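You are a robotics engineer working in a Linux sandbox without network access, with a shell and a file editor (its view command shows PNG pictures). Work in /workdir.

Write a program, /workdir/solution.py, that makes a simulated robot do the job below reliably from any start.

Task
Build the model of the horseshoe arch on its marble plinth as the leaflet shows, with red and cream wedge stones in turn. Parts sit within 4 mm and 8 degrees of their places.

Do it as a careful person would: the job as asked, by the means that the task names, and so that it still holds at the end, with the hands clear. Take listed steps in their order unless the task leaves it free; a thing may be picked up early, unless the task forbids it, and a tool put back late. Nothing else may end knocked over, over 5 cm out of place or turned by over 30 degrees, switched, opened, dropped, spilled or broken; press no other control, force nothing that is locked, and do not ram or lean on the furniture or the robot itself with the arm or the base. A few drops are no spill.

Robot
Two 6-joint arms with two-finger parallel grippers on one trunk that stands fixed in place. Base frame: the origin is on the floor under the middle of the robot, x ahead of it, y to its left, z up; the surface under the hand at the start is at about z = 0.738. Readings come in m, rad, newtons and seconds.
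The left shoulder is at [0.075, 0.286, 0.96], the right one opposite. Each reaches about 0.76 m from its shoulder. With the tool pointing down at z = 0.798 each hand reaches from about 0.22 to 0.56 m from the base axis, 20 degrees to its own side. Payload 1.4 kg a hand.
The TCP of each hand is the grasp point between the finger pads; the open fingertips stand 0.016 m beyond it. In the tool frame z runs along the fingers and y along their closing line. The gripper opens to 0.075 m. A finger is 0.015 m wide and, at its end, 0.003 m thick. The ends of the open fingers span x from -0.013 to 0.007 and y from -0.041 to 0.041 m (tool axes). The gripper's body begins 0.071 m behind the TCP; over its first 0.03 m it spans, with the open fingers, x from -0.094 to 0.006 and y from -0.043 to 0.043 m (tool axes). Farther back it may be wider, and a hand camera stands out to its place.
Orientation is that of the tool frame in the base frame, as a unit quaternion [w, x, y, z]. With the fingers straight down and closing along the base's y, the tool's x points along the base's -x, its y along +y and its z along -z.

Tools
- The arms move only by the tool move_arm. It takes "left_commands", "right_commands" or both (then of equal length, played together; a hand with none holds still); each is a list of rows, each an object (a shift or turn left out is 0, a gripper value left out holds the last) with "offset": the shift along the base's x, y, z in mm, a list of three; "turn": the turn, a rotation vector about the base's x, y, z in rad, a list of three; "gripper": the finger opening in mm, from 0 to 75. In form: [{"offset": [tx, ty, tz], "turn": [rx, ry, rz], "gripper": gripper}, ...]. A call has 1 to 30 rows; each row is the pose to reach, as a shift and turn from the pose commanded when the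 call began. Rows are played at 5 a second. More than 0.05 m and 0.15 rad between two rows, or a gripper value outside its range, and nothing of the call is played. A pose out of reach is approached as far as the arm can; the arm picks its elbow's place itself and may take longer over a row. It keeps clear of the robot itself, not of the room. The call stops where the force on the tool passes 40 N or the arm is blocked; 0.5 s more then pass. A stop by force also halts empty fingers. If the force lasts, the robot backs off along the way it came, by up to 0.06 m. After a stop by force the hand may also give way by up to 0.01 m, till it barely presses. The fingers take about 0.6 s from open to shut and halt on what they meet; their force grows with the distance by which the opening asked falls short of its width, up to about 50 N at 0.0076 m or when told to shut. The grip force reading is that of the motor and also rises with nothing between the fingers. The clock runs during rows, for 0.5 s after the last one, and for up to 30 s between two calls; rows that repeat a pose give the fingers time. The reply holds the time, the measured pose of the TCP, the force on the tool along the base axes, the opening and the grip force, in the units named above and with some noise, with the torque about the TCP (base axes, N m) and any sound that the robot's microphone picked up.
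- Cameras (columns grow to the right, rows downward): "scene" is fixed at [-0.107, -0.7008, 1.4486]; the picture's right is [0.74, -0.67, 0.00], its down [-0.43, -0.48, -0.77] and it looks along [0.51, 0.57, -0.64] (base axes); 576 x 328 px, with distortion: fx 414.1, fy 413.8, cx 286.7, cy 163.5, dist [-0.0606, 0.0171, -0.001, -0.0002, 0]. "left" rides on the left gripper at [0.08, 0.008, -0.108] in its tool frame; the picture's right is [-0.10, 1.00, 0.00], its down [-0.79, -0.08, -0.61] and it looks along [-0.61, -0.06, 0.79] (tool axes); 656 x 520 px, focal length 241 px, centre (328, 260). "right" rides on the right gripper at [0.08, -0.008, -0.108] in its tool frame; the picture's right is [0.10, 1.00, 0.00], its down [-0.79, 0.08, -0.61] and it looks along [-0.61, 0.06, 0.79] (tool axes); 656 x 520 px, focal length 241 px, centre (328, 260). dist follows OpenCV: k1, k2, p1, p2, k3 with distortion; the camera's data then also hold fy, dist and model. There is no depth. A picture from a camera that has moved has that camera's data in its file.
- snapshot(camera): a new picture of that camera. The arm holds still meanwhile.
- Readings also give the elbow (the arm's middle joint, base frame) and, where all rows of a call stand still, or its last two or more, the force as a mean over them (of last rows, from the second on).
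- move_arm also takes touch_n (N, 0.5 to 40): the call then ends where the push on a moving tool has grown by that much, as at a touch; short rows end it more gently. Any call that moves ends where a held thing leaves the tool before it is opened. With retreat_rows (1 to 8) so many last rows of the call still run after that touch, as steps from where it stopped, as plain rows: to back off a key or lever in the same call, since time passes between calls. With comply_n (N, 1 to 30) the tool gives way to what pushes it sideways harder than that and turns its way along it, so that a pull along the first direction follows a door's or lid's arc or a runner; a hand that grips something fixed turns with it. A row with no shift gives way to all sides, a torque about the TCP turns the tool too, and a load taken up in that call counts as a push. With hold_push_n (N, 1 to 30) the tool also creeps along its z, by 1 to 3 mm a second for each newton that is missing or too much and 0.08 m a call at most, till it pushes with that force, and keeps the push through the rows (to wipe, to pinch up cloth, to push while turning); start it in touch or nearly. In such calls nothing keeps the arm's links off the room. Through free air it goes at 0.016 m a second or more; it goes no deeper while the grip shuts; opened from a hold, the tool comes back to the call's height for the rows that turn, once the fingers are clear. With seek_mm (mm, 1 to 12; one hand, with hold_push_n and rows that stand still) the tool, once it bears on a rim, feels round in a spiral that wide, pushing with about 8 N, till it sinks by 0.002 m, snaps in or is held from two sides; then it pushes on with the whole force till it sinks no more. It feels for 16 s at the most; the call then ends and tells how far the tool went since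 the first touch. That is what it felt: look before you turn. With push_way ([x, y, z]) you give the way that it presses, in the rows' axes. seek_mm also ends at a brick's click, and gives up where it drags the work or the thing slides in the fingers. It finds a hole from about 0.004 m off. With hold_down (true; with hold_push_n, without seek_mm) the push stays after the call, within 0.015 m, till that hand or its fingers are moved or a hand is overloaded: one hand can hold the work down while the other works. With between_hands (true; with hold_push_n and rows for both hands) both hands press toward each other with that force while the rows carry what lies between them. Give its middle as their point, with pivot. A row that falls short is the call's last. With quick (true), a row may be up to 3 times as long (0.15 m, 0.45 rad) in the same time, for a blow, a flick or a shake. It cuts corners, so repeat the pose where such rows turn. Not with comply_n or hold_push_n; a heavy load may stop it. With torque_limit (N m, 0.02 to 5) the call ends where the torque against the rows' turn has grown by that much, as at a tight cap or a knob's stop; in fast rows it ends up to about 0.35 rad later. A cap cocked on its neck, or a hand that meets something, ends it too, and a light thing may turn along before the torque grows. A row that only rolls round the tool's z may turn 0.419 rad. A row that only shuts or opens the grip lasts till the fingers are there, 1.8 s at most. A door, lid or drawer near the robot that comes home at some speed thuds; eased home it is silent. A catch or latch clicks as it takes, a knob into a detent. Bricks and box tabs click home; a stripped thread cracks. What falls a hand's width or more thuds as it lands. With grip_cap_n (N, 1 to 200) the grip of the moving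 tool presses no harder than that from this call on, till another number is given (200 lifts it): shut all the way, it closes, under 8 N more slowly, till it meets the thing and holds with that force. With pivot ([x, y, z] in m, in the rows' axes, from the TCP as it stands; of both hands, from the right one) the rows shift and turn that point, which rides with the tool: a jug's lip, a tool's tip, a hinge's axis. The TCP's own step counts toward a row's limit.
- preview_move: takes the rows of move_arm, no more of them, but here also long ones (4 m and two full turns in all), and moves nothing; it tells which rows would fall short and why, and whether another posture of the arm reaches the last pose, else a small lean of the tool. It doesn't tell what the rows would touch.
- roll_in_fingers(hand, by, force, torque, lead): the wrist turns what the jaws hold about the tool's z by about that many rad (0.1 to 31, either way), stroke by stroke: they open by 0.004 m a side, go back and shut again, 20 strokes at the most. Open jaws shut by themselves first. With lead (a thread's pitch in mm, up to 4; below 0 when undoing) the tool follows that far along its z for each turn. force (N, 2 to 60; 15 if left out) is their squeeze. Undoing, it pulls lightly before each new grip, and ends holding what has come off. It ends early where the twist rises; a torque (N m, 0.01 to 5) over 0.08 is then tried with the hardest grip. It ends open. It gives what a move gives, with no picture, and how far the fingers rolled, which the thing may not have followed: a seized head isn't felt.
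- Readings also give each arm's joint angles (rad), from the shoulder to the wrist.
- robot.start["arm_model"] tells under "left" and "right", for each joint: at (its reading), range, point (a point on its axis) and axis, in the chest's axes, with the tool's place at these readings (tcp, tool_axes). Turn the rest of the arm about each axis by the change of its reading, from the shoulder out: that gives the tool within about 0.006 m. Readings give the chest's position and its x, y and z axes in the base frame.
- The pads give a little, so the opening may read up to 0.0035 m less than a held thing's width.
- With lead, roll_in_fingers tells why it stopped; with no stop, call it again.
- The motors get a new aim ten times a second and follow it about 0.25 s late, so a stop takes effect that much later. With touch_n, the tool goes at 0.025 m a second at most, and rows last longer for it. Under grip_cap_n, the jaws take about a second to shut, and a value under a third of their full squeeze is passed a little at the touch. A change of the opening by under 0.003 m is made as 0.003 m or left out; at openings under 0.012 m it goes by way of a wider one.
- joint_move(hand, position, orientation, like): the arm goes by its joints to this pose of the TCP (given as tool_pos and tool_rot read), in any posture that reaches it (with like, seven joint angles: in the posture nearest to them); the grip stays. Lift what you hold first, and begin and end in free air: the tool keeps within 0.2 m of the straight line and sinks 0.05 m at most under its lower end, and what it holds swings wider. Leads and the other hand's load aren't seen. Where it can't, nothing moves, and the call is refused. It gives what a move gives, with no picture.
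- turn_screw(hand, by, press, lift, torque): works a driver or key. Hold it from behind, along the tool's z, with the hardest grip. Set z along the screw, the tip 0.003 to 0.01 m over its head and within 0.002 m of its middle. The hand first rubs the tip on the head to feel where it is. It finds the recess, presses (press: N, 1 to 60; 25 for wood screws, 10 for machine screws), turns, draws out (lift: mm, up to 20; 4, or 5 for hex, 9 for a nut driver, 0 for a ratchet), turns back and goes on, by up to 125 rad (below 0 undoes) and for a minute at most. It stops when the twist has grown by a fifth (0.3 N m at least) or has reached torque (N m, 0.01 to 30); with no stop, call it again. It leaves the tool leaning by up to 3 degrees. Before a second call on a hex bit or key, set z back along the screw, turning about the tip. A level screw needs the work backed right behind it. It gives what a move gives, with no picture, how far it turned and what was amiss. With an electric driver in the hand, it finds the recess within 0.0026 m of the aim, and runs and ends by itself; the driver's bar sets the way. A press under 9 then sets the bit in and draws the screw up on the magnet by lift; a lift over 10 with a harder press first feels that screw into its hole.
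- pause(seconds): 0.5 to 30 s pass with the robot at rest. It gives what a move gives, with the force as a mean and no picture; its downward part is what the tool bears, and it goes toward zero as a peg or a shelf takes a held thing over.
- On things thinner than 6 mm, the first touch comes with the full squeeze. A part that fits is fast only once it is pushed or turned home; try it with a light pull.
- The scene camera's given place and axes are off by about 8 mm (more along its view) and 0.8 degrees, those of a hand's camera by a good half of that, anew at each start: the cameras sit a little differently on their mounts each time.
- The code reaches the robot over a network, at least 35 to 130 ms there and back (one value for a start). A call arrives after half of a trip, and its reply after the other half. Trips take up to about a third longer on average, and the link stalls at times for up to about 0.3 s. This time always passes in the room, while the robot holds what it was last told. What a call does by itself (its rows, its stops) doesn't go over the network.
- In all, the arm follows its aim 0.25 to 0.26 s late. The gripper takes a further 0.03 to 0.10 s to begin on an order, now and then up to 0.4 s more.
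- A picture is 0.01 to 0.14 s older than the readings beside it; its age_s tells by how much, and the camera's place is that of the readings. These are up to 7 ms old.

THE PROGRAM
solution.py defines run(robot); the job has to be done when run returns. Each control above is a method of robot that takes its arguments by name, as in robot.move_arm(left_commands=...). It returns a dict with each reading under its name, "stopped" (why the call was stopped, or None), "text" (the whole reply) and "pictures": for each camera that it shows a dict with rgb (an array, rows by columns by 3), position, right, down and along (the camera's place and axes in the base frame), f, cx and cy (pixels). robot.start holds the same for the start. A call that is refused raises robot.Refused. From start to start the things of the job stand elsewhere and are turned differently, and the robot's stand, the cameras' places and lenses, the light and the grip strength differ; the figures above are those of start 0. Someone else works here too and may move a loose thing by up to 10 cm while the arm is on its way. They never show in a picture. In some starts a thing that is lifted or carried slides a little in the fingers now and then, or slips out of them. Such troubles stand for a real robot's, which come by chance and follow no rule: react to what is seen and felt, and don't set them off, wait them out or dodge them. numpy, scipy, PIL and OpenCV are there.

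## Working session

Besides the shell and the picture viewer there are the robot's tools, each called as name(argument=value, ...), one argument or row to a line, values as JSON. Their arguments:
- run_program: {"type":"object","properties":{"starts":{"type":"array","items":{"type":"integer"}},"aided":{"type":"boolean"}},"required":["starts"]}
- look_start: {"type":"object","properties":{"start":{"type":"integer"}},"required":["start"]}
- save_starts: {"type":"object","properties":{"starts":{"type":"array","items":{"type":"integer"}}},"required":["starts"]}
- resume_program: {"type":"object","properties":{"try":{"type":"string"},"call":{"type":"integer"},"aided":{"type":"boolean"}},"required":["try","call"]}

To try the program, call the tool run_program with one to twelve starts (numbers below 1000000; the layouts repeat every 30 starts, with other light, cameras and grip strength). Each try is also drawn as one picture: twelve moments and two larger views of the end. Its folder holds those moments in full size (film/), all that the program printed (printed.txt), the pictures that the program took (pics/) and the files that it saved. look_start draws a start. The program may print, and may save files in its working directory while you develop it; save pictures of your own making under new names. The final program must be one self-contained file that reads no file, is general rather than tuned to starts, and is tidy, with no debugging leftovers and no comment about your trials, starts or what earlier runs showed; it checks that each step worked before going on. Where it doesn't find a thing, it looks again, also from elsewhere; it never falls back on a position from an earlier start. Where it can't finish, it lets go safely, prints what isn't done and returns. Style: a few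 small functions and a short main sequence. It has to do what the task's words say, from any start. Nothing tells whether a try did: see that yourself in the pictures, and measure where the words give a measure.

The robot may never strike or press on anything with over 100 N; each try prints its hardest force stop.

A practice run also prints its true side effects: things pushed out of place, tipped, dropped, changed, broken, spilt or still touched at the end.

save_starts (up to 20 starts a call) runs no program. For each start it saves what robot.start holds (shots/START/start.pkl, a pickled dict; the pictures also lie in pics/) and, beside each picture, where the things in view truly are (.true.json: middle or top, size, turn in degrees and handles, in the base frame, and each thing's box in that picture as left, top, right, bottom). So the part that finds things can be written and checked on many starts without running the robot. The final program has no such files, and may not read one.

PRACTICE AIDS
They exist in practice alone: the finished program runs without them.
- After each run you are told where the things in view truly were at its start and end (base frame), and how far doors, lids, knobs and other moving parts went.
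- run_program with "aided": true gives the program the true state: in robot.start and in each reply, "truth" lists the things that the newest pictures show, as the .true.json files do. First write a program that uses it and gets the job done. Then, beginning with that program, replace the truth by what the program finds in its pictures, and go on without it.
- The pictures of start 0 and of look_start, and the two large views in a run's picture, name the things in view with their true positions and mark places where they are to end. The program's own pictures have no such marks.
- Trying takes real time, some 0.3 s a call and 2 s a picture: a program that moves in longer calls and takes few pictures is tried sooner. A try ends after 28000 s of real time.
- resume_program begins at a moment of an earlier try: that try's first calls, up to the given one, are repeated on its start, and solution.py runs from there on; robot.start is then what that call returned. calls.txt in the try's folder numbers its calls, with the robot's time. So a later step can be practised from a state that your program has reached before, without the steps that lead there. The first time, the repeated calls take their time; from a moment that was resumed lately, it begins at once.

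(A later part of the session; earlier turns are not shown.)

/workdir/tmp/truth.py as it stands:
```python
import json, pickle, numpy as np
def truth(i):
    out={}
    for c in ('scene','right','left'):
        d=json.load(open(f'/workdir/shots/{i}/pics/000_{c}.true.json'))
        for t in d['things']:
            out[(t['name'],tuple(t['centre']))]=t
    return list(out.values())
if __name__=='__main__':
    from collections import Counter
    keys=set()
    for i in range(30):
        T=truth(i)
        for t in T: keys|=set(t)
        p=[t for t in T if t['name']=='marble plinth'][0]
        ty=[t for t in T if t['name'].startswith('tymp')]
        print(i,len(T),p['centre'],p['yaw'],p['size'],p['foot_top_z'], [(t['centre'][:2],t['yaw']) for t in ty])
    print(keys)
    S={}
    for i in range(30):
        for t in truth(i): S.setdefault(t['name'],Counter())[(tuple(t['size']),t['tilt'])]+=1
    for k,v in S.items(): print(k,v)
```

```bash
cd /workdir; ls -R runs/004_start0; cut -c1-900 runs/004_start0/printed.txt | grep -v '^left_\|^chest' | head -90; cat runs/004_start0/calls.txt
```

```text
runs/004_start0:
calls.txt
film
film.png
pics
printed.txt
solution.py

runs/004_start0/film:
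00_0s.png
01_0s.png
02_0s.png
03_5s.png
04_5s.png
05_5s.png
06_5s.png
07_5s.png
08_5s.png
09_5s.png
10_5s.png
11_5s.png

runs/004_start0/pics:
000_left.json
000_left.png
000_right.json
000_right.png
000_scene.json
000_scene.png
003_right.json
003_right.png
005_right.json
005_right.png
008_right.json
008_right.png
/workdir/runs/004_start0 ['.link', 'solution.py', 'printed.txt', 'pics'] True 3.13.15 (main, Aug  5 2026, 12:25:43) [GCC 15.3.0] 2
['Refused', 'start']
[{'name': 'marble plinth', 'centre': [0.475, -0.041, 0.818], 'size': [0.26, 0.1, 0.16], 'yaw': 88.0, 'tilt': 0, 'foot_top_z': [0.738, 0.898]}, {'name': 'column foot', 'centre': [0.228, 0.153, 0.746], 'size': [0.039, 0.039, 0.016], 'yaw': -4.0, 'tilt': 0, 'foot_top_z': [0.738, 0.754]}, {'name': 'column shaft', 'centre': [0.297, -0.111, 0.773], 'size': [0.024, 0.024, 0.07], 'yaw': -164.0, 'tilt': 0, 'foot_top_z': [0.738, 0.808]}, {'name': 'column capital', 'centre': [0.319, 0.173, 0.75], 'size': [0.042, 0.042, 0.024], 'yaw': 177.0, 'tilt': 0, 'foot_top_z': [0.738, 0.762]}, {'name': 'springer block', 'centre': [0.588, 0.163, 0.756], 'size': [0.055, 0.03, 0.036], 'yaw': 98.0, 'tilt': 0, 'foot_top_z': [0.738, 0.774]}, {'name': 'column foot', 'centre': [0.558, -0.441, 0.746], 'size': [0.039, 0.039, 0.016], 'yaw': -87.0, 'tilt': 0, 'foot_top_z': [0.738, 0.754]}, {'name': 'column shaft', 'centre
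[0.45, -0.2, 1.0] time: 2.0
right_tool_pos: [0.4522, -0.1993, 0.9983]
right_tool_rot: [0.432, 0.003, 0.902, 0.002]
right_force: [3.5, 0.2, 2.2]
right_moment: [0.03, 0.1, 0.0]
right_width: 0.0749
right_gripper_force: 0.1
right_joint angles: [0.333, -0.072, 0.0, 2.035, 0.311, 1.827, 0.22]
right_elbow: [0.0613, -0.3, 1.223]
right joints allow a turn about the tool's z of: [1.92, -2.269]
[0.55, -0.2, 1.0] time: 3.1
right_tool_pos: [0.552, -0.2007, 1.0013]
right_tool_rot: [0.437, 0.003, 0.9, 0.0]
right_force: [-7.4, -1.6, -3.5]
right_moment: [0.03, -0.08, -0.09]
right_width: 0.0749
right_gripper_force: 0.0
right_joint angles: [0.25, 0.279, 0.0, 1.644, 0.33, 1.768, 0.162]
right_elbow: [0.1501, -0.2769, 1.2138]
right joints allow a turn about the tool's z of: [1.92, -2.269]
taken ['stopped', 'text', 'taken', 'truth', 'pictures'] 0.8943626880645752
[0.6, -0.15, 0.97] time: 4.1
right_tool_pos: [0.6019, -0.151, 0.9728]
right_tool_rot: [0.438, 0.0, 0.899, 0.003]
right_force: [-10.4, -3.4, -3.2]
right_moment: [0.01, -0.03, 0.08]
right_width: 0.0749
right_gripper_force: 0.0
right_joint angles: [0.326, 0.536, 0.0, 1.395, 0.332, 1.822, 0.209]
right_elbow: [0.2071, -0.25, 1.1871]
right joints allow a turn about the tool's z of: [1.745, -2.269]
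taken ['stopped', 'text', 'taken', 'truth', 'pictures'] 0.5716114044189453
[0.6, -0.05, 0.97] time: 5.3
right_tool_pos: [0.6004, -0.0486, 0.9742]
right_tool_rot: [0.437, 0.001, 0.9, 0.002]
right_force: [-9.0, -5.7, -3.2]
right_moment: [0.05, -0.07, 0.06]
right_width: 0.0749
right_gripper_force: 0.0
right_joint angles: [0.52, 0.731, 0.0, 1.059, 0.515, 1.969, 0.344]
right_elbow: [0.23, -0.2021, 1.1559]
right joints allow a turn about the tool's z of: [1.745, -2.443]
taken ['stopped', 'text', 'taken', 'truth', 'pictures'] 0.8837666511535645
{'stopped': None, 'text': 'right hand would fall short: row 1 (row 1: the arm is stretched; short by 0.346 m and 0.0 rad; no clear posture reaches the last pose from here)', 'right hand would fall short': 'row 1 (row 1: the arm is stretched; short by 0.346 m and 0.0 rad; no clear posture reaches the last pose from here)', 'truth': [{'name': 'marble plinth', 'centre': [0.475, -0.041, 0.818], 'size': [0.26, 0.1, 0.16], 'yaw': 88.0, 'tilt': 0, 'foot_top_z': [0.738, 0.898]}, {'name': 'column foot', 'centre': [0.228, 0.153, 0.746], 'size': [0.039, 0.039, 0.016], 'yaw': -4.0, 'tilt': 0, 'foot_top_z': [0.738, 0.754]}, {'name': 'column shaft', 'centre': [0.297, -0.111, 0.773], 'size': [0.024, 0.024, 0.07], 'yaw': -164.0, 'tilt': 0, 'foot_top_z': [0.738, 0.808]}, {'name': 'column capital', 'centre': [0.319, 0.173, 0.75], 'size': [0.042, 0.042, 0.024], 'yaw': 177.0, 'tilt': 0, 'foot_top_z': [0.738
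1 2.0 s move_arm
2 3.1 s move_arm
3 3.2 s snapshot
4 4.1 s move_arm
5 4.2 s snapshot
6 5.3 s move_arm
7 5.4 s snapshot
8 5.4 s preview_move
```

View /workdir/runs/004_start0/film.png

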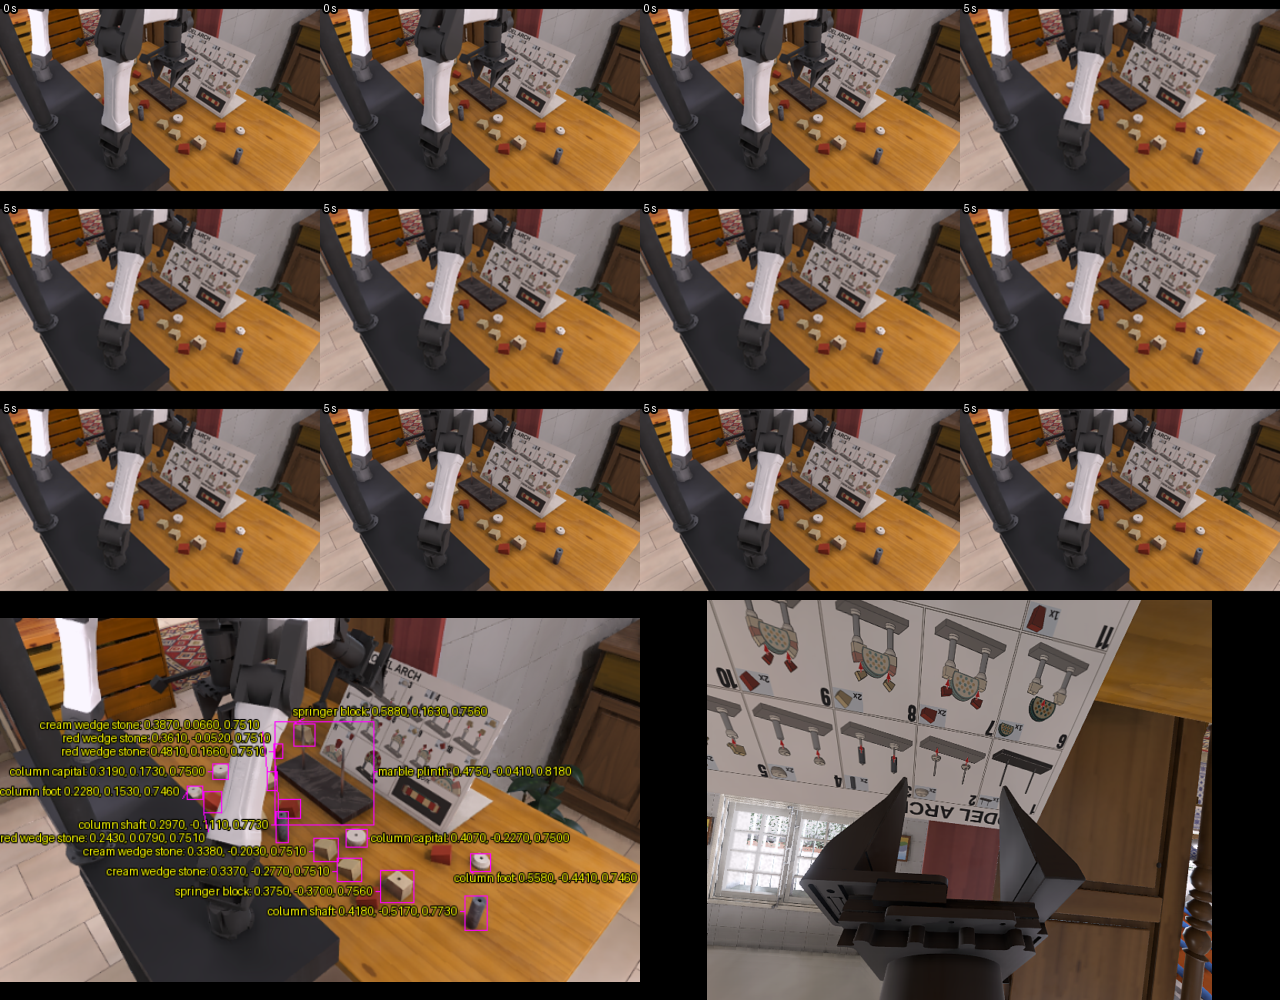

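```bash
cd /workdir; python3 -c "
import cv2, numpy as np
ims=[cv2.imread(f'runs/004_start0/pics/00{i}_right.png')[:260][::-1,::-1] for i in (3,5,8)]
cv2.imwrite('tmp/a.png', cv2.resize(np.vstack(ims),None,fx=2,fy=2,interpolation=cv2.INTER_CUBIC))
print(cv2.imread('runs/004_start0/film/11_5s.png').shape)
"
```

```text
(400, 640, 3)
```

View /workdir/tmp/a.png

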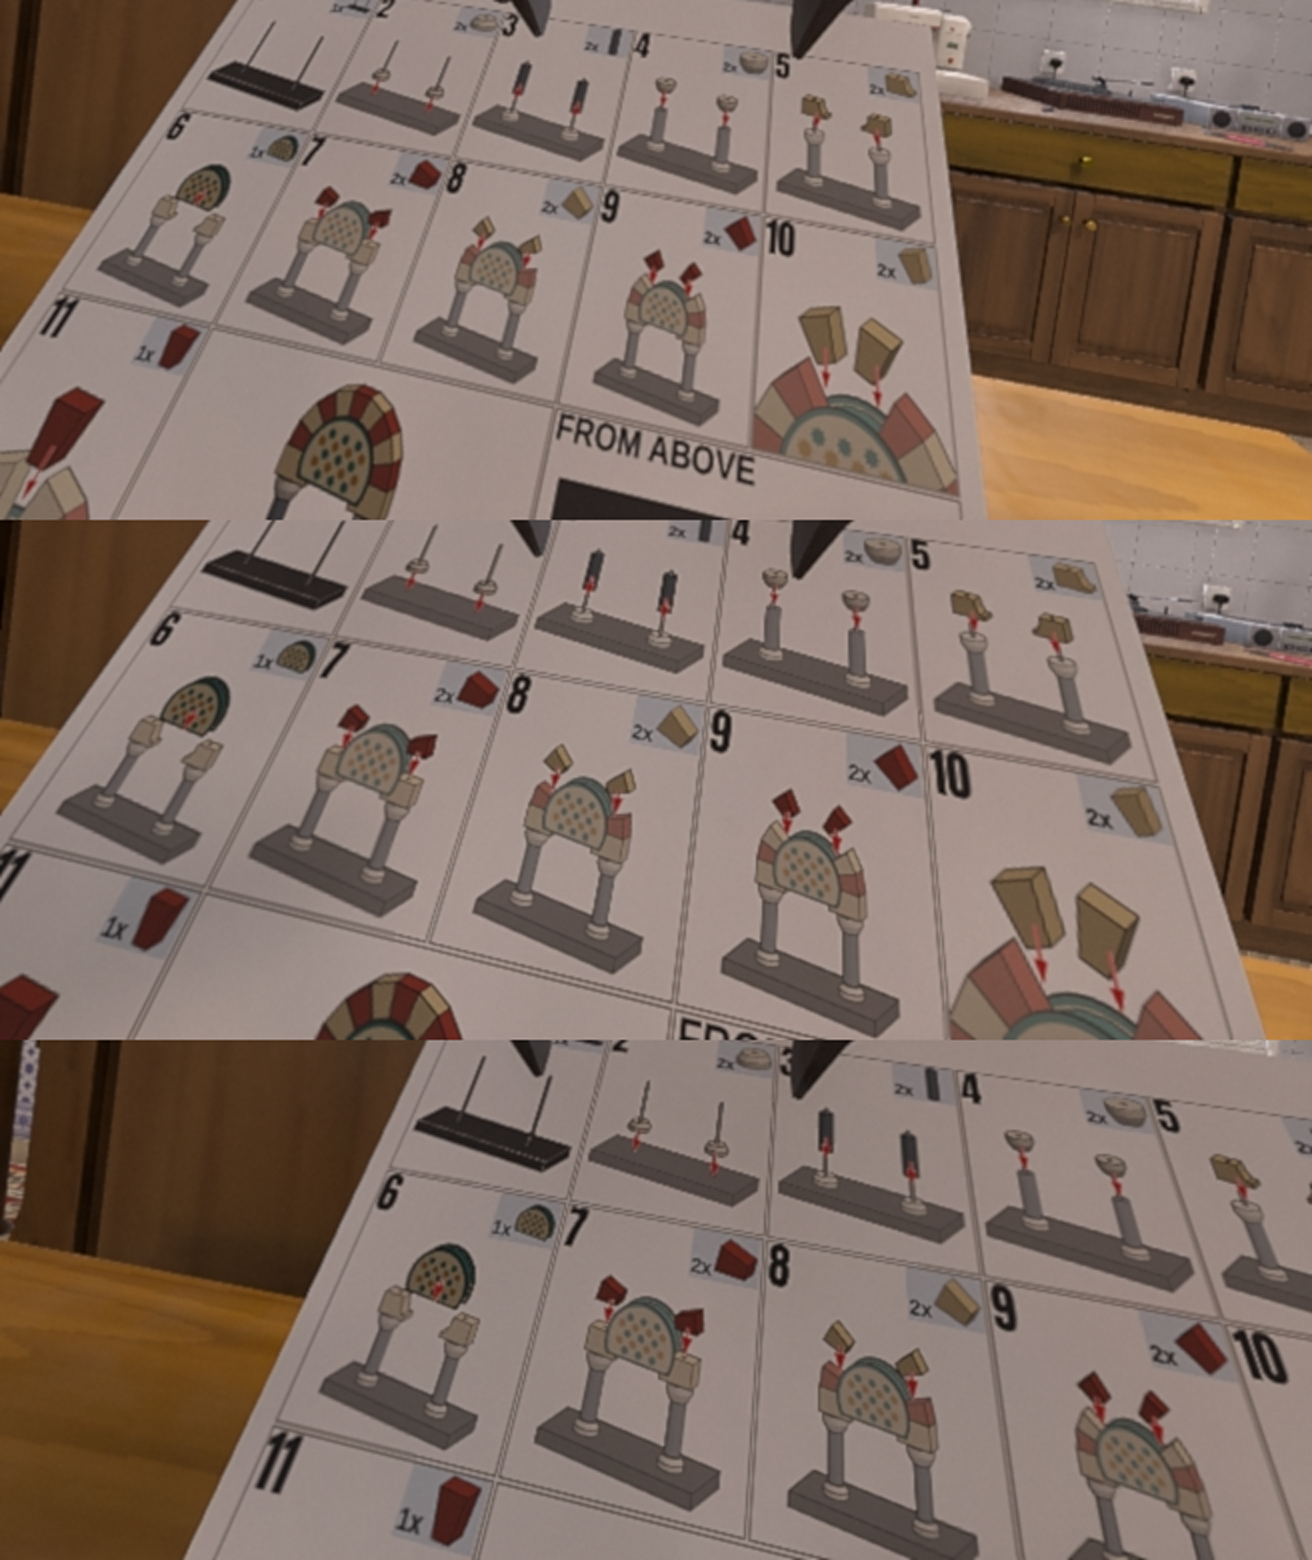

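```bash
cd /workdir; cat > tmp/cams.py <<'E'
import pickle, numpy as np, cv2
from scipy.spatial.transform import Rotation as Rot
np.set_printoptions(precision=4,suppress=True,linewidth=200)
def q2R(q): return Rot.from_quat([q[1],q[2],q[3],q[0]]).as_matrix()
ims=[]
for i in range(30):
    d=pickle.load(open(f'shots/{i}/start.pkl','rb'))
    s=''
    for h in ('left','right'):
        p=d['pictures'][h]; R=q2R(d[h+'_tool_rot'])
        s+=f" {p['f']} {p['cx']} {p['cy']} {p.get('dist')} {p['rgb'].shape[:2]} {R.T@(p['position']-d[h+'_tool_pos'])} "
    if i<12: print(i,s,d['chest position'],d['arm_model']['left']['point'][0], d['left_tool_pos'], d['right_tool_pos'])
    ims.append(cv2.resize(d['pictures']['right' if i%2 else 'left']['rgb'][60:380,:,::-1],None,fx=.55,fy=.55,interpolation=cv2.INTER_AREA))
cv2.imwrite('tmp/a.png', np.vstack([np.hstack(ims[r*5:r*5+5]) for r in range(6)]))
E
python3 tmp/cams.py
```

```text
0  240.9 328.0 260.0 None (520, 656) [ 0.0803  0.0072 -0.1077]  240.9 328.0 260.0 None (520, 656) [ 0.0788 -0.0074 -0.1073]  [0.0001, 0.0001, 0.9601] [0.06, 0.3, -0.0409] [0.2657, 0.0628, 0.962] [0.3333, -0.2116, 0.9848]
1  240.9 328.0 260.0 None (520, 656) [ 0.0795  0.0071 -0.107 ]  240.9 328.0 260.0 None (520, 656) [ 0.0792 -0.0073 -0.107 ]  [0.0001, 0.0001, 0.9601] [0.06, 0.3, -0.0409] [0.305, 0.132, 0.9677] [0.2827, -0.1788, 1.0172]
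2  240.9 328.0 260.0 None (520, 656) [ 0.0802  0.0076 -0.1073]  240.9 328.0 260.0 None (520, 656) [ 0.0789 -0.0073 -0.1072]  [-0.0001, -0.0001, 0.96] [0.06, 0.3, -0.0409] [0.3298, 0.2157, 0.9778] [0.3155, -0.1066, 0.9552]
3  240.9 328.0 260.0 None (520, 656) [ 0.0801  0.0074 -0.1074]  240.9 328.0 260.0 None (520, 656) [ 0.079  -0.0078 -0.1071]  [0.0, -0.0, 0.9601] [0.06, 0.3, -0.0409] [0.2949, 0.2611, 1.0082] [0.2968, -0.4026, 0.9545]
4  240.9 328.0 260.0 None (520, 656) [ 0.0803  0.0072 -0.1076]  240.9 328.0 260.0 None (520, 656) [ 0.079  -0.0077 -0.107 ]  [-0.0002, 0.0, 0.9601] [0.06, 0.3, -0.0409] [0.249, 0.4815, 1.0117] [0.2757, -0.448, 0.9586]
5  240.9 328.0 260.0 None (520, 656) [ 0.0801  0.0067 -0.1072]  240.9 328.0 260.0 None (520, 656) [ 0.0773 -0.0075 -0.1049]  [0.0001, 0.0, 0.96] [0.06, 0.3, -0.0409] [0.2856, 0.1697, 0.9902] [0.2879, -0.4242, 1.012]
6  240.9 328.0 260.0 None (520, 656) [ 0.0801  0.007  -0.1075]  240.9 328.0 260.0 None (520, 656) [ 0.0794 -0.0077 -0.1071]  [-0.0001, 0.0, 0.96] [0.06, 0.3, -0.0409] [0.306, 0.1298, 0.9955] [0.2464, -0.4822, 1.004]
7  240.9 328.0 260.0 None (520, 656) [ 0.0799  0.0072 -0.1074]  240.9 328.0 260.0 None (520, 656) [ 0.0791 -0.0075 -0.107 ]  [0.0, -0.0001, 0.9598] [0.06, 0.3, -0.0409] [0.301, 0.1415, 0.9638] [0.2696, -0.4539, 0.9609]
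8  240.9 328.0 260.0 None (520, 656) [ 0.0802  0.0073 -0.1074]  240.9 328.0 260.0 None (520, 656) [ 0.079  -0.0076 -0.107 ]  [0.0001, 0.0001, 0.96] [0.06, 0.3, -0.0409] [0.2709, 0.4526, 0.9904] [0.3075, -0.1287, 1.0002]
9  240.9 328.0 260.0 None (520, 656) [ 0.0804  0.0074 -0.1076]  240.9 328.0 260.0 None (520, 656) [ 0.079  -0.0074 -0.1072]  [0.0, 0.0, 0.9601] [0.06, 0.3, -0.0409] [0.3026, 0.1443, 0.9839] [0.3466, -0.1883, 0.9594]
10  240.9 328.0 260.0 None (520, 656) [ 0.0803  0.0073 -0.1078]  240.9 328.0 260.0 None (520, 656) [ 0.0791 -0.0075 -0.1072]  [-0.0, -0.0, 0.9601] [0.06, 0.3, -0.0409] [0.2569, 0.472, 1.0075] [0.2673, -0.4537, 0.9997]
11  240.9 328.0 260.0 None (520, 656) [ 0.0801  0.0076 -0.1074]  240.9 328.0 260.0 None (520, 656) [ 0.0788 -0.0076 -0.1072]  [-0.0001, 0.0002, 0.96] [0.06, 0.3, -0.0409] [0.3405, 0.2548, 0.9687] [0.2612, -0.0809, 0.9912]
```

View /workdir/tmp/a.png

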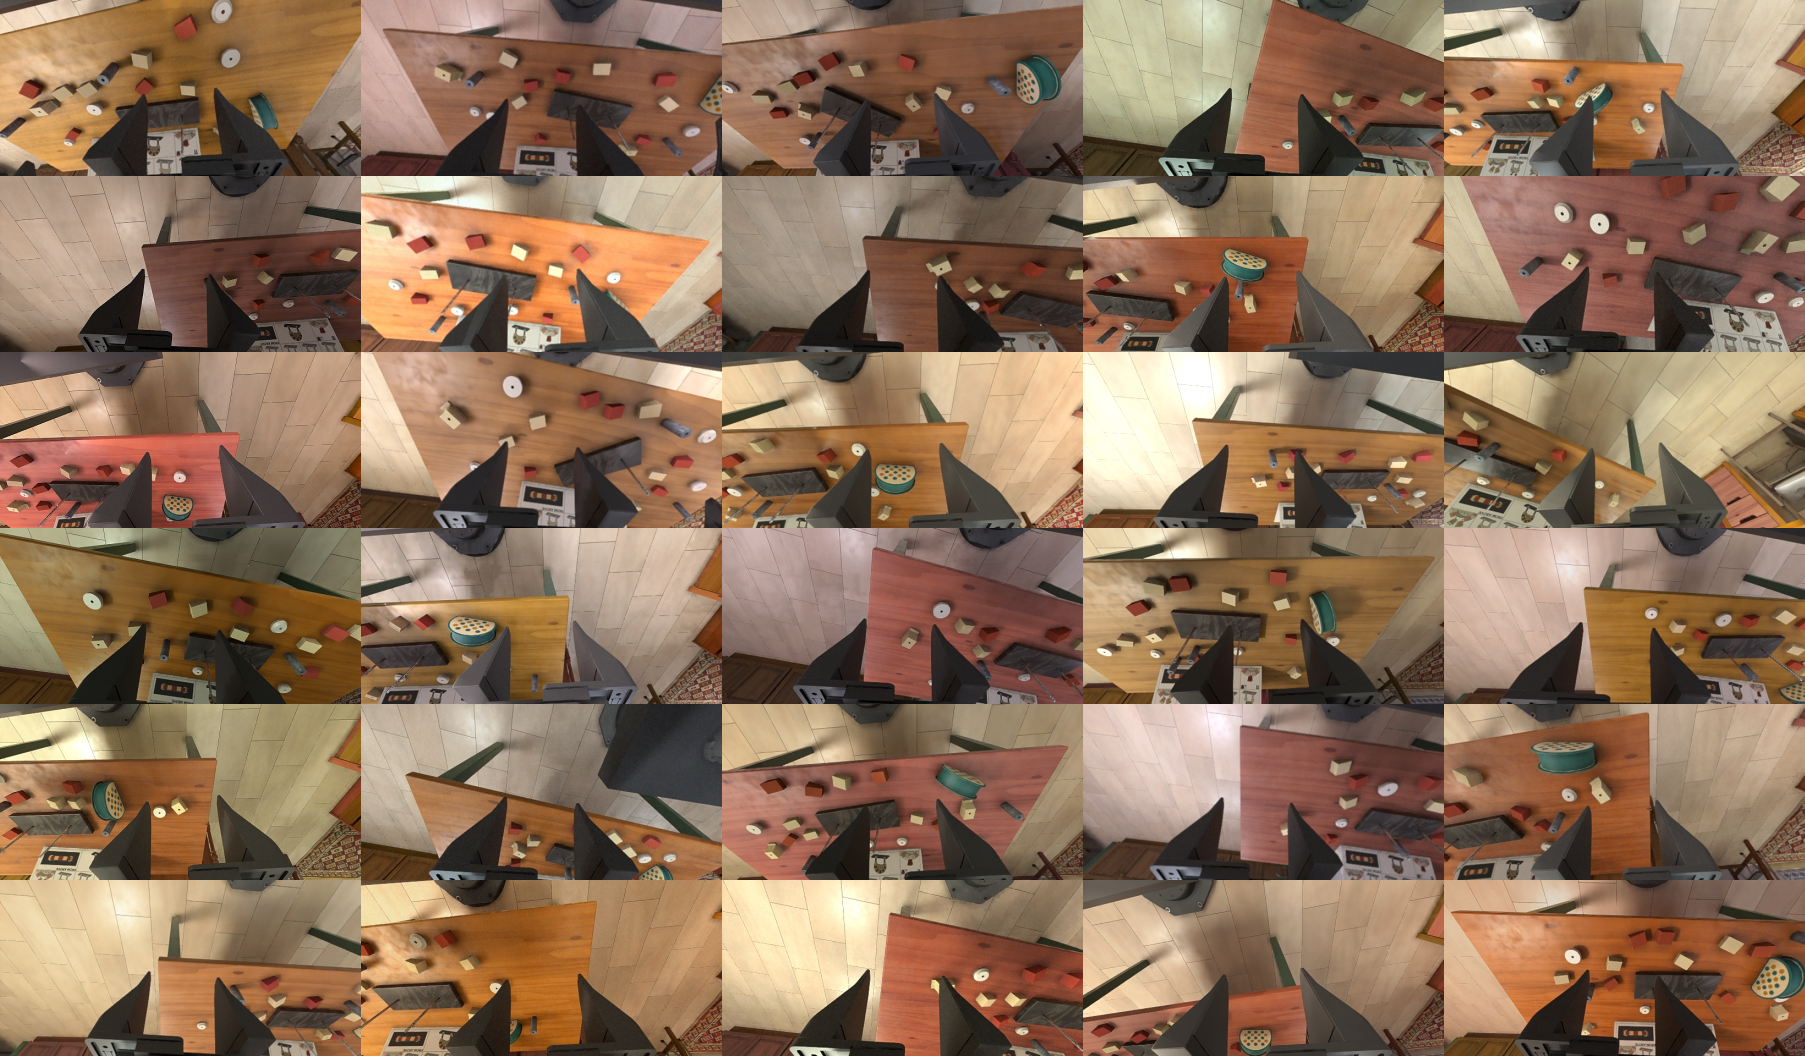

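```bash
cd /workdir; cat > tmp/lay.py <<'E'
import sys; sys.path.insert(0,'tmp')
from truth import *
import cv2
ims=[]
col={'marble':(60,60,60),'column foot':(255,160,0),'column shaft':(160,0,0),'column capital':(200,0,200),'springer':(0,140,140),'tymp':(0,160,0),'red':(0,0,220),'cream':(0,200,255)}
D=[]
for i in range(30):
    im=np.full((215,360,3),255,np.uint8); S=230
    P=lambda x,y:(int(180-y*S),int(210-x*S))
    for y in (.3,-.3):
        cv2.circle(im,P(.06,y),4,(0,0,0),-1); cv2.circle(im,P(.06,y),int(.5*S),(190,190,190),1); cv2.circle(im,P(.06,y),int(.62*S),(220,220,220),1)
    for t in truth(i):
        c=[v for k,v in col.items() if t['name'].startswith(k)][0]
        a=np.radians(t['yaw']); R=np.array([[np.cos(a),-np.sin(a)],[np.sin(a),np.cos(a)]])
        pts=[P(*(np.array(t['centre'][:2])+R@(np.array(s)*t['size'][:2]/2))) for s in ((1,1),(1,-1),(-1,-1),(-1,1))]
        cv2.fillPoly(im,[np.array(pts)],c)
        d=min(np.hypot(t['centre'][0]-.06,t['centre'][1]-y) for y in (.3,-.3)); D.append((round(d,3),i,t['name'],t['centre']))
    cv2.putText(im,str(i),(5,15),0,.5,(0,0,0)); cv2.rectangle(im,(0,0),(359,214),(0,0,0))
    ims.append(im)
cv2.imwrite('tmp/a.png', np.vstack([np.hstack(ims[r*5:r*5+5]) for r in range(6)]))
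D.sort(); print(*D[:6],*D[-12:],sep='\n')
X=np.array([d[3] for d in D]); print(X.min(0),X.max(0))
g=[]
for i in range(30):
    T=[t for t in truth(i) if t['name'][:3] not in('mar','tym')]
    g+= [round(np.hypot(*(np.array(a['centre'][:2])-b['centre'][:2])),3) for a in T for b in T if id(a)<id(b)]
print(sorted(g)[:20])
E
python3 tmp/lay.py
```

```text
(np.float64(0.176), 14, 'column capital', [0.233, -0.269, 0.754])
(np.float64(0.196), 23, 'column capital', [0.232, 0.393, 0.76])
(np.float64(0.204), 24, 'tympanum panel', [0.264, 0.313, 0.789])
(np.float64(0.22), 9, 'red wedge stone', [0.251, 0.19, 0.749])
(np.float64(0.223), 0, 'column foot', [0.228, 0.153, 0.746])
(np.float64(0.224), 11, 'column shaft', [0.279, 0.253, 0.779])
(np.float64(0.67), 19, 'springer block', [0.71, -0.138, 0.758])
(np.float64(0.677), 18, 'springer block', [0.736, 0.256, 0.753])
(np.float64(0.684), 29, 'springer block', [0.741, -0.235, 0.751])
(np.float64(0.685), 21, 'column capital', [0.655, -0.639, 0.762])
(np.float64(0.694), 6, 'springer block', [0.75, 0.371, 0.76])
(np.float64(0.695), 10, 'column foot', [0.754, 0.336, 0.753])
(np.float64(0.72), 28, 'springer block', [0.78, -0.286, 0.767])
(np.float64(0.724), 21, 'springer block', [0.735, -0.039, 0.768])
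(np.float64(0.745), 28, 'column foot', [0.762, -0.052, 0.757])
(np.float64(0.775), 28, 'column shaft', [0.78, 0.012, 0.784])
(np.float64(0.826), 28, 'column foot', [0.886, 0.283, 0.757])
(np.float64(0.855), 28, 'column capital', [0.911, -0.382, 0.761])
[ 0.216 -0.702  0.739] [0.911 0.594 0.83 ]
[np.float64(0.053), np.float64(0.057), np.float64(0.058), np.float64(0.059), np.float64(0.059), np.float64(0.059), np.float64(0.06), np.float64(0.061), np.float64(0.062), np.float64(0.063), np.float64(0.064), np.float64(0.064), np.float64(0.065), np.float64(0.065), np.float64(0.065), np.float64(0.066), np.float64(0.066), np.float64(0.066), np.float64(0.066), np.float64(0.067)]
```

View /workdir/tmp/a.png

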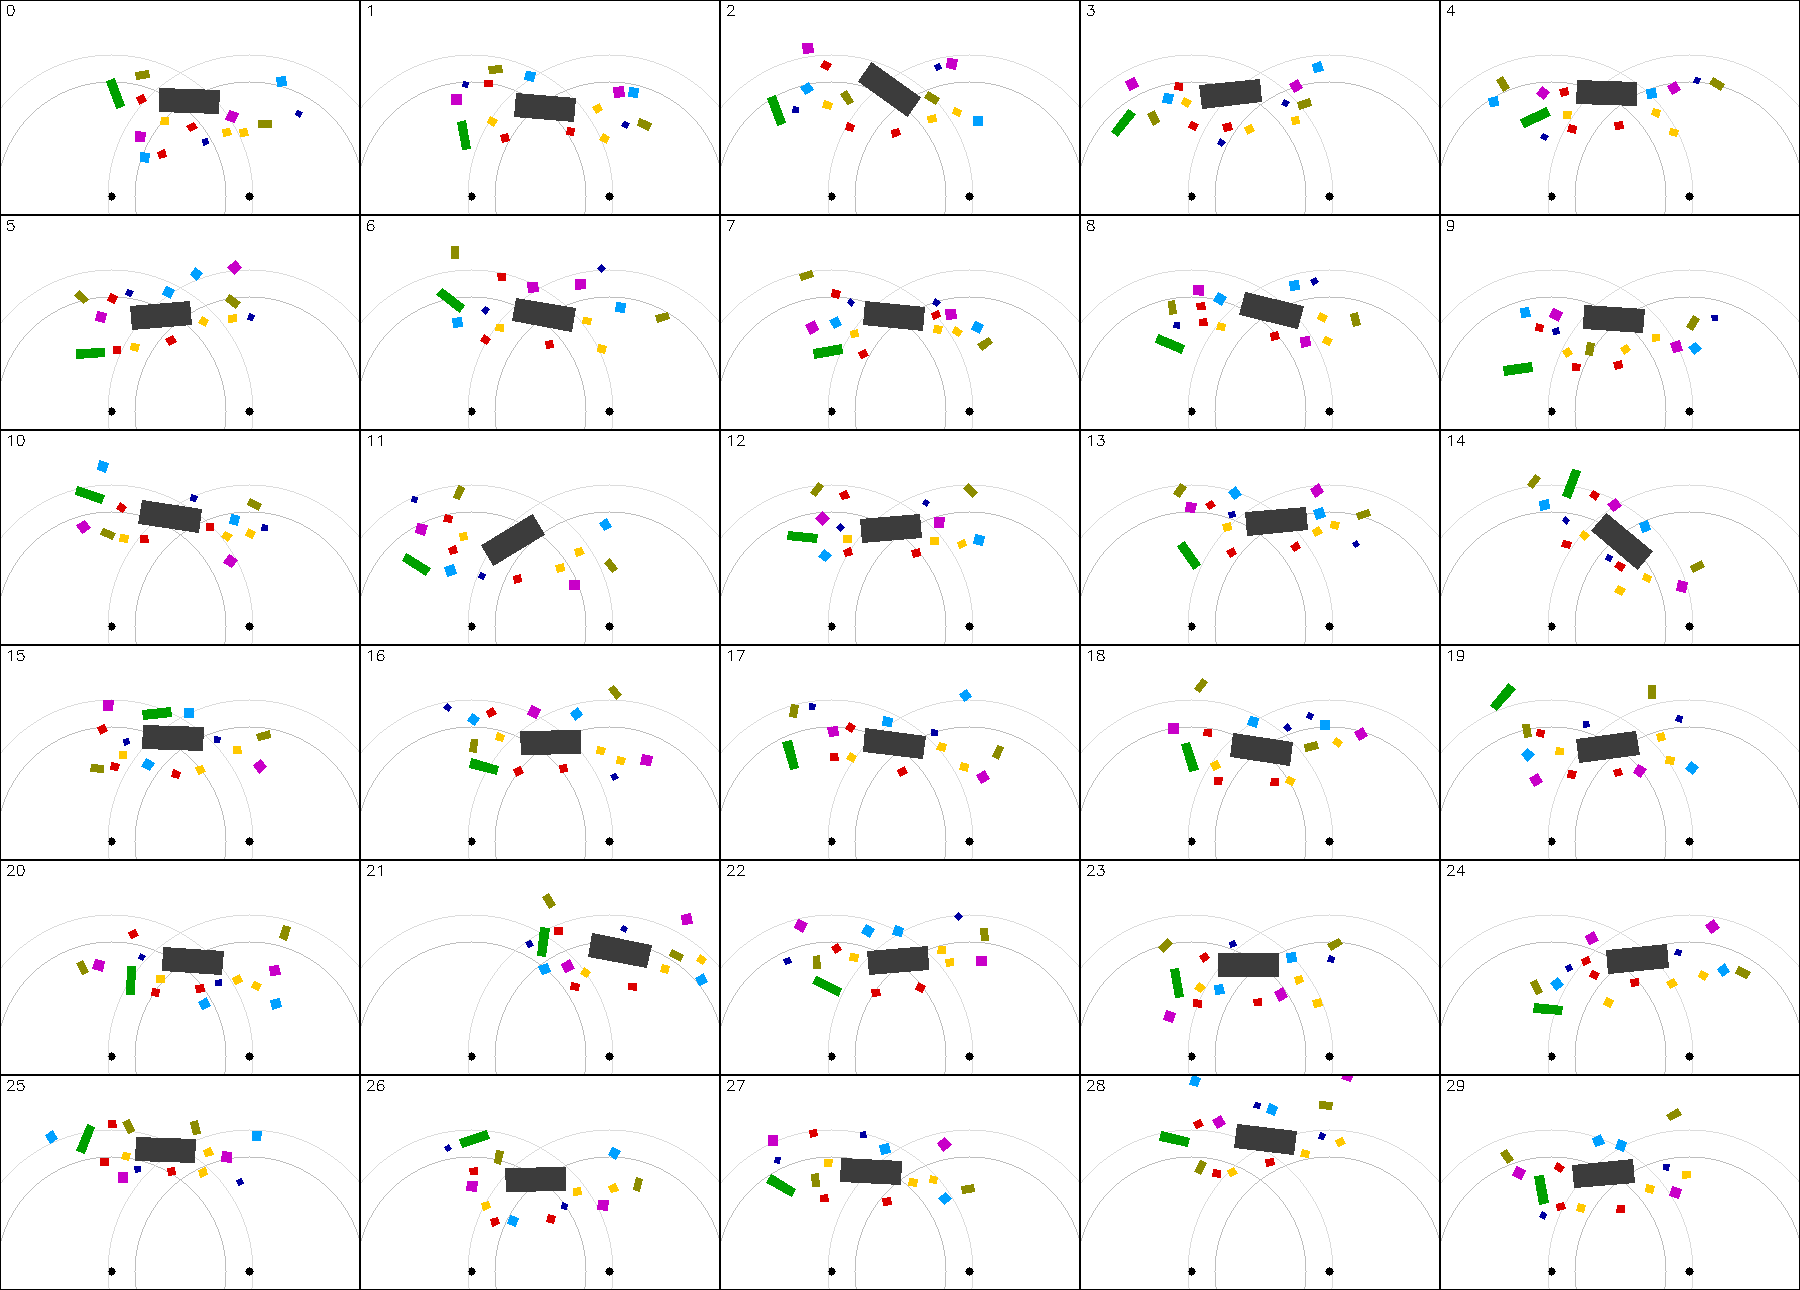

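```bash
cd /workdir; mkdir -p dev; cat > dev/base.py <<'E'
"""dev helpers: kinematics, simple motion, logging"""
import numpy as np, pickle, time, os
from scipy.spatial.transform import Rotation as Rot
np.set_printoptions(precision=4,suppress=True,linewidth=200)
SIDE={'left':1.0,'right':-1.0}
LO=np.array([-2.583,-1.535,0.035,-1.535,0.035,-2.059]); HI=np.array([3.019,2.059,3.054,1.535,3.106,2.059])
def rv(w): return Rot.from_rotvec(w).as_matrix()
def q2R(q): return Rot.from_quat([q[1],q[2],q[3],q[0]]).as_matrix()
def pose(R=np.eye(3),p=(0,0,0)):
    T=np.eye(4); T[:3,:3]=R; T[:3,3]=p; return T
inv=np.linalg.inv
UP,FORE,BEND,WR,HAND,OFF=0.264,0.25224,0.24018,0.0741,0.1664,0.044
def frames(h,q):
    s=SIDE[h]
    T=pose(rv([0,0,-s*q[0]]),[0.06,0.3*s,0.96]); F=[T]
    T=T@pose(rv([0,q[1],0]),[0.02,0,0]); F.append(T)
    T=T@pose(rv([0,q[2],0]),[0,0,UP]); F.append(T)
    T=T@pose(rv([0,q[3],0]),[-0.06,0,0.245]); F.append(T)
    T=T@pose(rv([-s*(q[4]-np.pi/2),0,0]),[0,0,WR]); F.append(T)
    T=T@pose(rv([0,0,-s*q[5]])); F.append(T)
    F.append(T@pose(p=[OFF,0,HAND])); return F
def fk(h,q): return frames(h,q)[-1]
def ik(h,T):
    s=SIDE[h]; x,z=T[...,:3,0],T[...,:3,2]
    w=T[...,:3,3]-OFF*x-HAND*z-[0.06,0.3*s,0.96]
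    az=np.arctan2(w[...,1],w[...,0]); c,n=np.cos(az),np.sin(az)
    zr,zt=z[...,0]*c+z[...,1]*n,-z[...,0]*n+z[...,1]*c
    pitch=np.arctan2(zr,z[...,2])%(2*np.pi)
    r=np.hypot(w[...,0],w[...,1])-0.02-WR*np.sin(pitch); hh=w[...,2]-WR*np.cos(pitch)
    d=np.hypot(r,hh)
    el=np.arccos(np.clip((d*d-UP**2-FORE**2)/(2*UP*FORE),-1,1))
    sh=np.arctan2(r,hh)-np.arctan2(FORE*np.sin(el),UP+FORE*np.cos(el))
    x5=np.stack([np.cos(pitch)*c,np.cos(pitch)*n,-np.sin(pitch)],-1)
    roll=np.arctan2((np.cross(x5,x)*z).sum(-1),(x5*x).sum(-1))
    q=np.stack([-s*az,sh,el+BEND,pitch-sh-el-BEND,np.pi/2+s*np.arcsin(zt),-s*roll],-1)
    return q,np.minimum(np.minimum(q-LO,HI-q).min(-1),(UP+FORE-d)*10)
def joints(r,h): return np.delete(r[h+'_joint angles'],2)
def tool(r,h): return pose(q2R(r[h+'_tool_rot']),r[h+'_tool_pos'])
def campose(p): 
    R=np.column_stack([p['right'],p['down'],p['along']]); u,_,v=np.linalg.svd(R)
    return pose(u@v,p['position'])
DOWN=np.diag([-1.,1,-1])
class Rig:
    def __init__(s,robot):
        s.robot=robot; s.last=dict(robot.start); s.cmd={h:tool(s.last,h) for h in SIDE}; s.log=[]
    def rows(s,h,Ts,grip=None,**kw):
        T0=s.cmd[h]
        rows=[dict(offset=list((T[:3,3]-T0[:3,3])*1000),turn=list(Rot.from_matrix(T[:3,:3]@T0[:3,:3].T).as_rotvec())) for T in Ts]
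        if grip is not None:
            for r in rows: r['gripper']=grip
        r=s.robot.move_arm(**{h+'_commands':rows},**kw); s.cmd[h]=Ts[-1]; s.last.update(r)
        if r['stopped']: print('STOP',r['stopped'])
        return r
    def jmove(s,h,T,grip=None,hold=1):
        q0,_=ik(h,s.cmd[h]); q1,m=ik(h,T); assert m>0,(q1,m)
        n=int(np.abs(q1-q0).sum()/0.14+np.abs(q1-q0)[:3].max()/0.15)+1
        Ts=[fk(h,q0+(q1-q0)*(i+1)/n) for i in range(n)]+[T]*hold
        for i in range(0,len(Ts),30): r=s.rows(h,Ts[i:i+30],grip)
        return r
    def lmove(s,h,T,step=0.02,grip=None,hold=1,**kw):
        T0=s.cmd[h]; d=T[:3,3]-T0[:3,3]; w=Rot.from_matrix(T[:3,:3]@T0[:3,:3].T).as_rotvec()
        n=int(max(np.linalg.norm(d)/step,np.linalg.norm(w)/0.12))+1
        Ts=[pose(rv(w*(i+1)/n)@T0[:3,:3],T0[:3,3]+d*(i+1)/n) for i in range(n)]+[T]*hold
        for i in range(0,len(Ts),30): r=s.rows(h,Ts[i:i+30],grip,**kw)
        return r
    def snap(s,h,tag=''):
        r=s.robot.snapshot(camera=h)
        s.log.append(dict(hand=h,tag=tag,pic=r['pictures'][h],truth=r.get('truth'),cmd=dict(s.cmd),read={k:v for k,v in s.last.items() if k not in('pictures','truth','text')}))
        return s.log[-1]
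    def save(s): pickle.dump(s.log,open('log.pkl','wb'))
def aim(h,p,tilt,roll=0,az=None):
    if az is None: az=np.arctan2(p[1]-0.3*SIDE[h],p[0]-0.06)
    return pose(rv([0,0,az])@rv([0,-tilt,0])@DOWN@rv([0,0,roll]),p)
E
python3 - <<'E'
import sys; sys.path[:0]=['dev','tmp']
from base import *
E=[]
for i in range(30):
    d=pickle.load(open(f'shots/{i}/start.pkl','rb'))
    for h in SIDE:
        m=d['arm_model'][h]; q=np.delete(m['at'],2); T=fk(h,q)
        e=inv(T)@pose(np.array(m['tool_axes']).T,np.array(m['tcp'])+[0,0,.96])
        E.append(np.r_[e[:3,3]*1000,Rot.from_matrix(e[:3,:3]).as_rotvec()*1000,np.abs(ik(h,T)[0]-q).max(), (joints(d,h)-q)*1000])
E=np.array(E); print(E[::2].mean(0),E[::2].std(0),E[1::2].mean(0),E[1::2].std(0),sep='\n')
from truth import truth
for i in range(0,30,3):
    T=truth(i); y=[t['yaw'] for t in T if t['name'][0]=='m'][0]
    print(i,[int((t['yaw']-y+90)%180-90) for t in T if 'wedge' in t['name']])
E
cat > solution.py <<'E'
import sys; sys.path.insert(0,'/workdir/dev')
from base import *
def run(robot):
    g=Rig(robot); rng=np.random.default_rng(0)
    T=robot.start['truth']; z0=T[0]['foot_top_z'][0]
    park={h:aim(h,[0.25,0.45*SIDE[h],1.0],0.1) for h in SIDE}
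    for h in SIDE: g.jmove(h,park[h])
    for h,idx in (('right',[5,6,7,8,13]),('left',[9,3,1,4])):
        for i in idx:
            t=T[i]; c=np.array(t['centre']); top=t['foot_top_z'][1]
            az0=np.arctan2(c[1]-0.3*SIDE[h],c[0]-0.06)
            for tilt,da in ((0.0,0),(0.3,0.9),(0.3,-0.9),(0.55,0.),(-0.1,1.6),(-0.1,-1.6)):
                P=aim(h,[c[0],c[1],max(top+0.035,z0+0.11)],tilt,0,az0+da)
                H=P.copy(); H[2,3]=z0+0.2
                cam=(P@[0.08,0,-0.108,1])[:2]; body=(P@[-0.09,0,-0.07,1])[:2]
                if min(np.hypot(*(k-r)) for k in (cam,body,c[:2]) for r in ([0.475,0.035],[0.475,-0.115]))<0.1: continue
                if ik(h,P)[1]<0.03 or ik(h,H)[1]<0.03: continue
                g.jmove(h,H); g.snap(h,'high'); g.lmove(h,P); g.snap(h,t['name'])
                if abs(tilt)<0.35 and i in (5,7,8,13,3,1):
                    L=P.copy(); L[2,3]=top+0.04; g.lmove(h,L); g.snap(h,t['name']+' low')
                g.lmove(h,H)
        g.jmove(h,park[h])
    g.save()
E
```

```text
[ 0.0026 -0.0004 -0.1926 -0.0119 -0.0192  0.0081  0.      0.1377 -0.165  -0.0703 -0.0063  0.0227 -0.052 ]
[0.0317 0.0301 0.032  0.0586 0.0888 0.0779 0.     0.5728 0.5577 0.6128 0.4836 0.521  0.5003]
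[-0.0079 -0.0011 -0.2068 -0.0137  0.0026  0.0039  0.     -0.054   0.007  -0.04    0.1217 -0.0773  0.134 ]
[0.0313 0.0334 0.0307 0.0538 0.0875 0.0819 0.     0.5612 0.5091 0.5286 0.5685 0.5153 0.5819]
0 [22, 14, 28, 13, 34, 0]
3 [-34, 21, -11, 3, 10, -36]
6 [-29, 2, 11, -6, 19, 7]
9 [1, 38, -8, 5, 18, 36]
12 [13, -6, 15, 18, 9, -6]
15 [-9, 21, 30, 4, -16, 1]
18 [5, -18, 7, -30, 5, 32]
21 [1, -3, 12, -23, 7, -25]
24 [-28, 26, 14, -38, -3, -29]
27 [7, -3, 14, -6, 11, 1]
```

run_program(
  starts=[0],
  aided=true,
)

```text
start 0: the program ran to its end; ended at 399 s after 243 calls; force stops 0; side effects: none; picture: runs/005_start0/film.png
truly, at the start (base frame, m): marble plinth middle [0.475, -0.041, 0.818], turned 88.0 degrees; column foot middle [0.228, 0.153, 0.746], turned -4.0 degrees; column shaft middle [0.297, -0.111, 0.773], turned -164.0 degrees; column capital middle [0.319, 0.173, 0.75], turned 177.0 degrees; springer block middle [0.588, 0.163, 0.756], turned 98.0 degrees; column foot middle [0.558, -0.441, 0.746], turned -87.0 degrees; column shaft middle [0.418, -0.517, 0.773], turned -31.0 degrees; column capital middle [0.407, -0.227, 0.75], turned -112.0 degrees; springer block middle [0.375, -0.37, 0.756], turned -90.0 degrees; tympanum panel middle [0.506, 0.279, 0.782], turned 20.0 degrees; red wedge stone middle [0.243, 0.079, 0.751], turned -70.0 degrees; cream wedge stone middle [0.338, -0.203, 0.751], turned -78.0 degrees; red wedge stone middle [0.481, 0.166, 0.751], turned -64.0 degrees; cream wedge stone middle [0.337, -0.277, 0.751], turned -79.0 degrees; red wedge stone middle [0.361, -0.052, 0.751], turned -58.0 degrees; cream wedge stone middle [0.387, 0.066, 0.751], turned -92.0 degrees
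truly, at the end (base frame, m): marble plinth middle [0.475, -0.041, 0.818], turned 88.0 degrees; column shaft middle [0.297, -0.111, 0.773], turned -164.0 degrees; springer block middle [0.588, 0.163, 0.756], turned 98.0 degrees; column foot middle [0.558, -0.441, 0.746], turned -87.0 degrees; column shaft middle [0.418, -0.517, 0.773], turned -31.0 degrees; column capital middle [0.407, -0.227, 0.75], turned -112.0 degrees; springer block middle [0.375, -0.37, 0.756], turned -90.0 degrees; tympanum panel middle [0.506, 0.279, 0.782], turned 20.0 degrees; cream wedge stone middle [0.338, -0.203, 0.751], turned -78.0 degrees; red wedge stone middle [0.481, 0.166, 0.751], turned -64.0 degrees; cream wedge stone middle [0.337, -0.277, 0.751], turned -79.0 degrees; red wedge stone middle [0.361, -0.052, 0.751], turned -58.0 degrees; cream wedge stone middle [0.387, 0.066, 0.751], turned -92.0 degrees; red wedge stone middle [0.508, -0.378, 0.751], turned -60.0 degrees; cream wedge stone middle [0.288, -0.032, 0.751], turned -103.0 degrees; red wedge stone middle [0.313, -0.355, 0.751], turned -54.0 degrees
```

```bash
cd /workdir; sed -i 's/0.0741,0.1664/0.074,0.1663/' dev/base.py; python3 - <<'E'
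import sys; sys.path[:0]=['dev','tmp']
from base import *
import cv2
L=pickle.load(open('runs/005_start0/log.pkl','rb'))
print(len(L),[(i,l['tag'][-9:]) for i,l in enumerate(L) if l['tag']!='high'])
E=np.array([ (joints(l['read'],l['hand'])-ik(l['hand'],l['cmd'][l['hand']])[0])*1000 for l in L]); print(E.mean(0),E.std(0),np.abs(E).max(0))
E=np.array([ (tool(l['read'],l['hand'])[:3,3]-l['cmd'][l['hand']][:3,3])*1000 for l in L]); print(E.mean(0),E.std(0),np.abs(E).max(0))
sel=[l for l in L if l['tag'].endswith('low') or l['tag'].startswith('tymp')]
ims=[l['pic']['rgb'][50:270,200:456,::-1][::-1,::-1] for l in sel]
while len(ims)%7: ims.append(ims[0]*0)
cv2.imwrite('tmp/a.png',np.vstack([np.hstack(ims[i:i+7]) for i in range(0,len(ims),7)]))
E
```

```text
99 [(1, 'lumn foot'), (3, 'umn shaft'), (5, 'umn shaft'), (7, 'umn shaft'), (9, 'umn shaft'), (11, 'umn shaft'), (13, 'umn shaft'), (15, 'n capital'), (16, 'pital low'), (18, 'n capital'), (20, 'ger block'), (21, 'block low'), (23, 'ger block'), (24, 'block low'), (26, 'ger block'), (27, 'block low'), (29, 'ger block'), (31, 'ger block'), (32, 'block low'), (34, 'ger block'), (35, 'block low'), (37, 'dge stone'), (38, 'stone low'), (40, 'dge stone'), (41, 'stone low'), (43, 'dge stone'), (44, 'stone low'), (46, 'dge stone'), (48, 'dge stone'), (49, 'stone low'), (51, 'dge stone'), (52, 'stone low'), (54, 'num panel'), (56, 'num panel'), (58, 'num panel'), (60, 'num panel'), (62, 'num panel'), (64, 'n capital'), (65, 'pital low'), (67, 'n capital'), (68, 'pital low'), (70, 'n capital'), (71, 'pital low'), (73, 'n capital'), (75, 'n capital'), (76, 'pital low'), (78, 'n capital'), (79, 'pital low'), (81, 'lumn foot'), (82, ' foot low'), (84, 'lumn foot'), (85, ' foot low'), (87, 'lumn foot'), (88, ' foot low'), (90, 'lumn foot'),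 (92, 'lumn foot'), (93, ' foot low'), (95, 'lumn foot'), (96, ' foot low'), (98, 'ger block')]
[-0.2734 -4.0717 -6.5293  8.7094  0.2466 -0.0417] [ 2.489  16.5277 31.1359 35.8933  4.7932  4.2569] [  6.9933 146.4924 278.4104 233.9302  10.7963  12.6303]
[ 0.3303 -0.0475  2.5192] [0.8287 0.7361 7.8645] [ 2.7  2.4 47.3]
```

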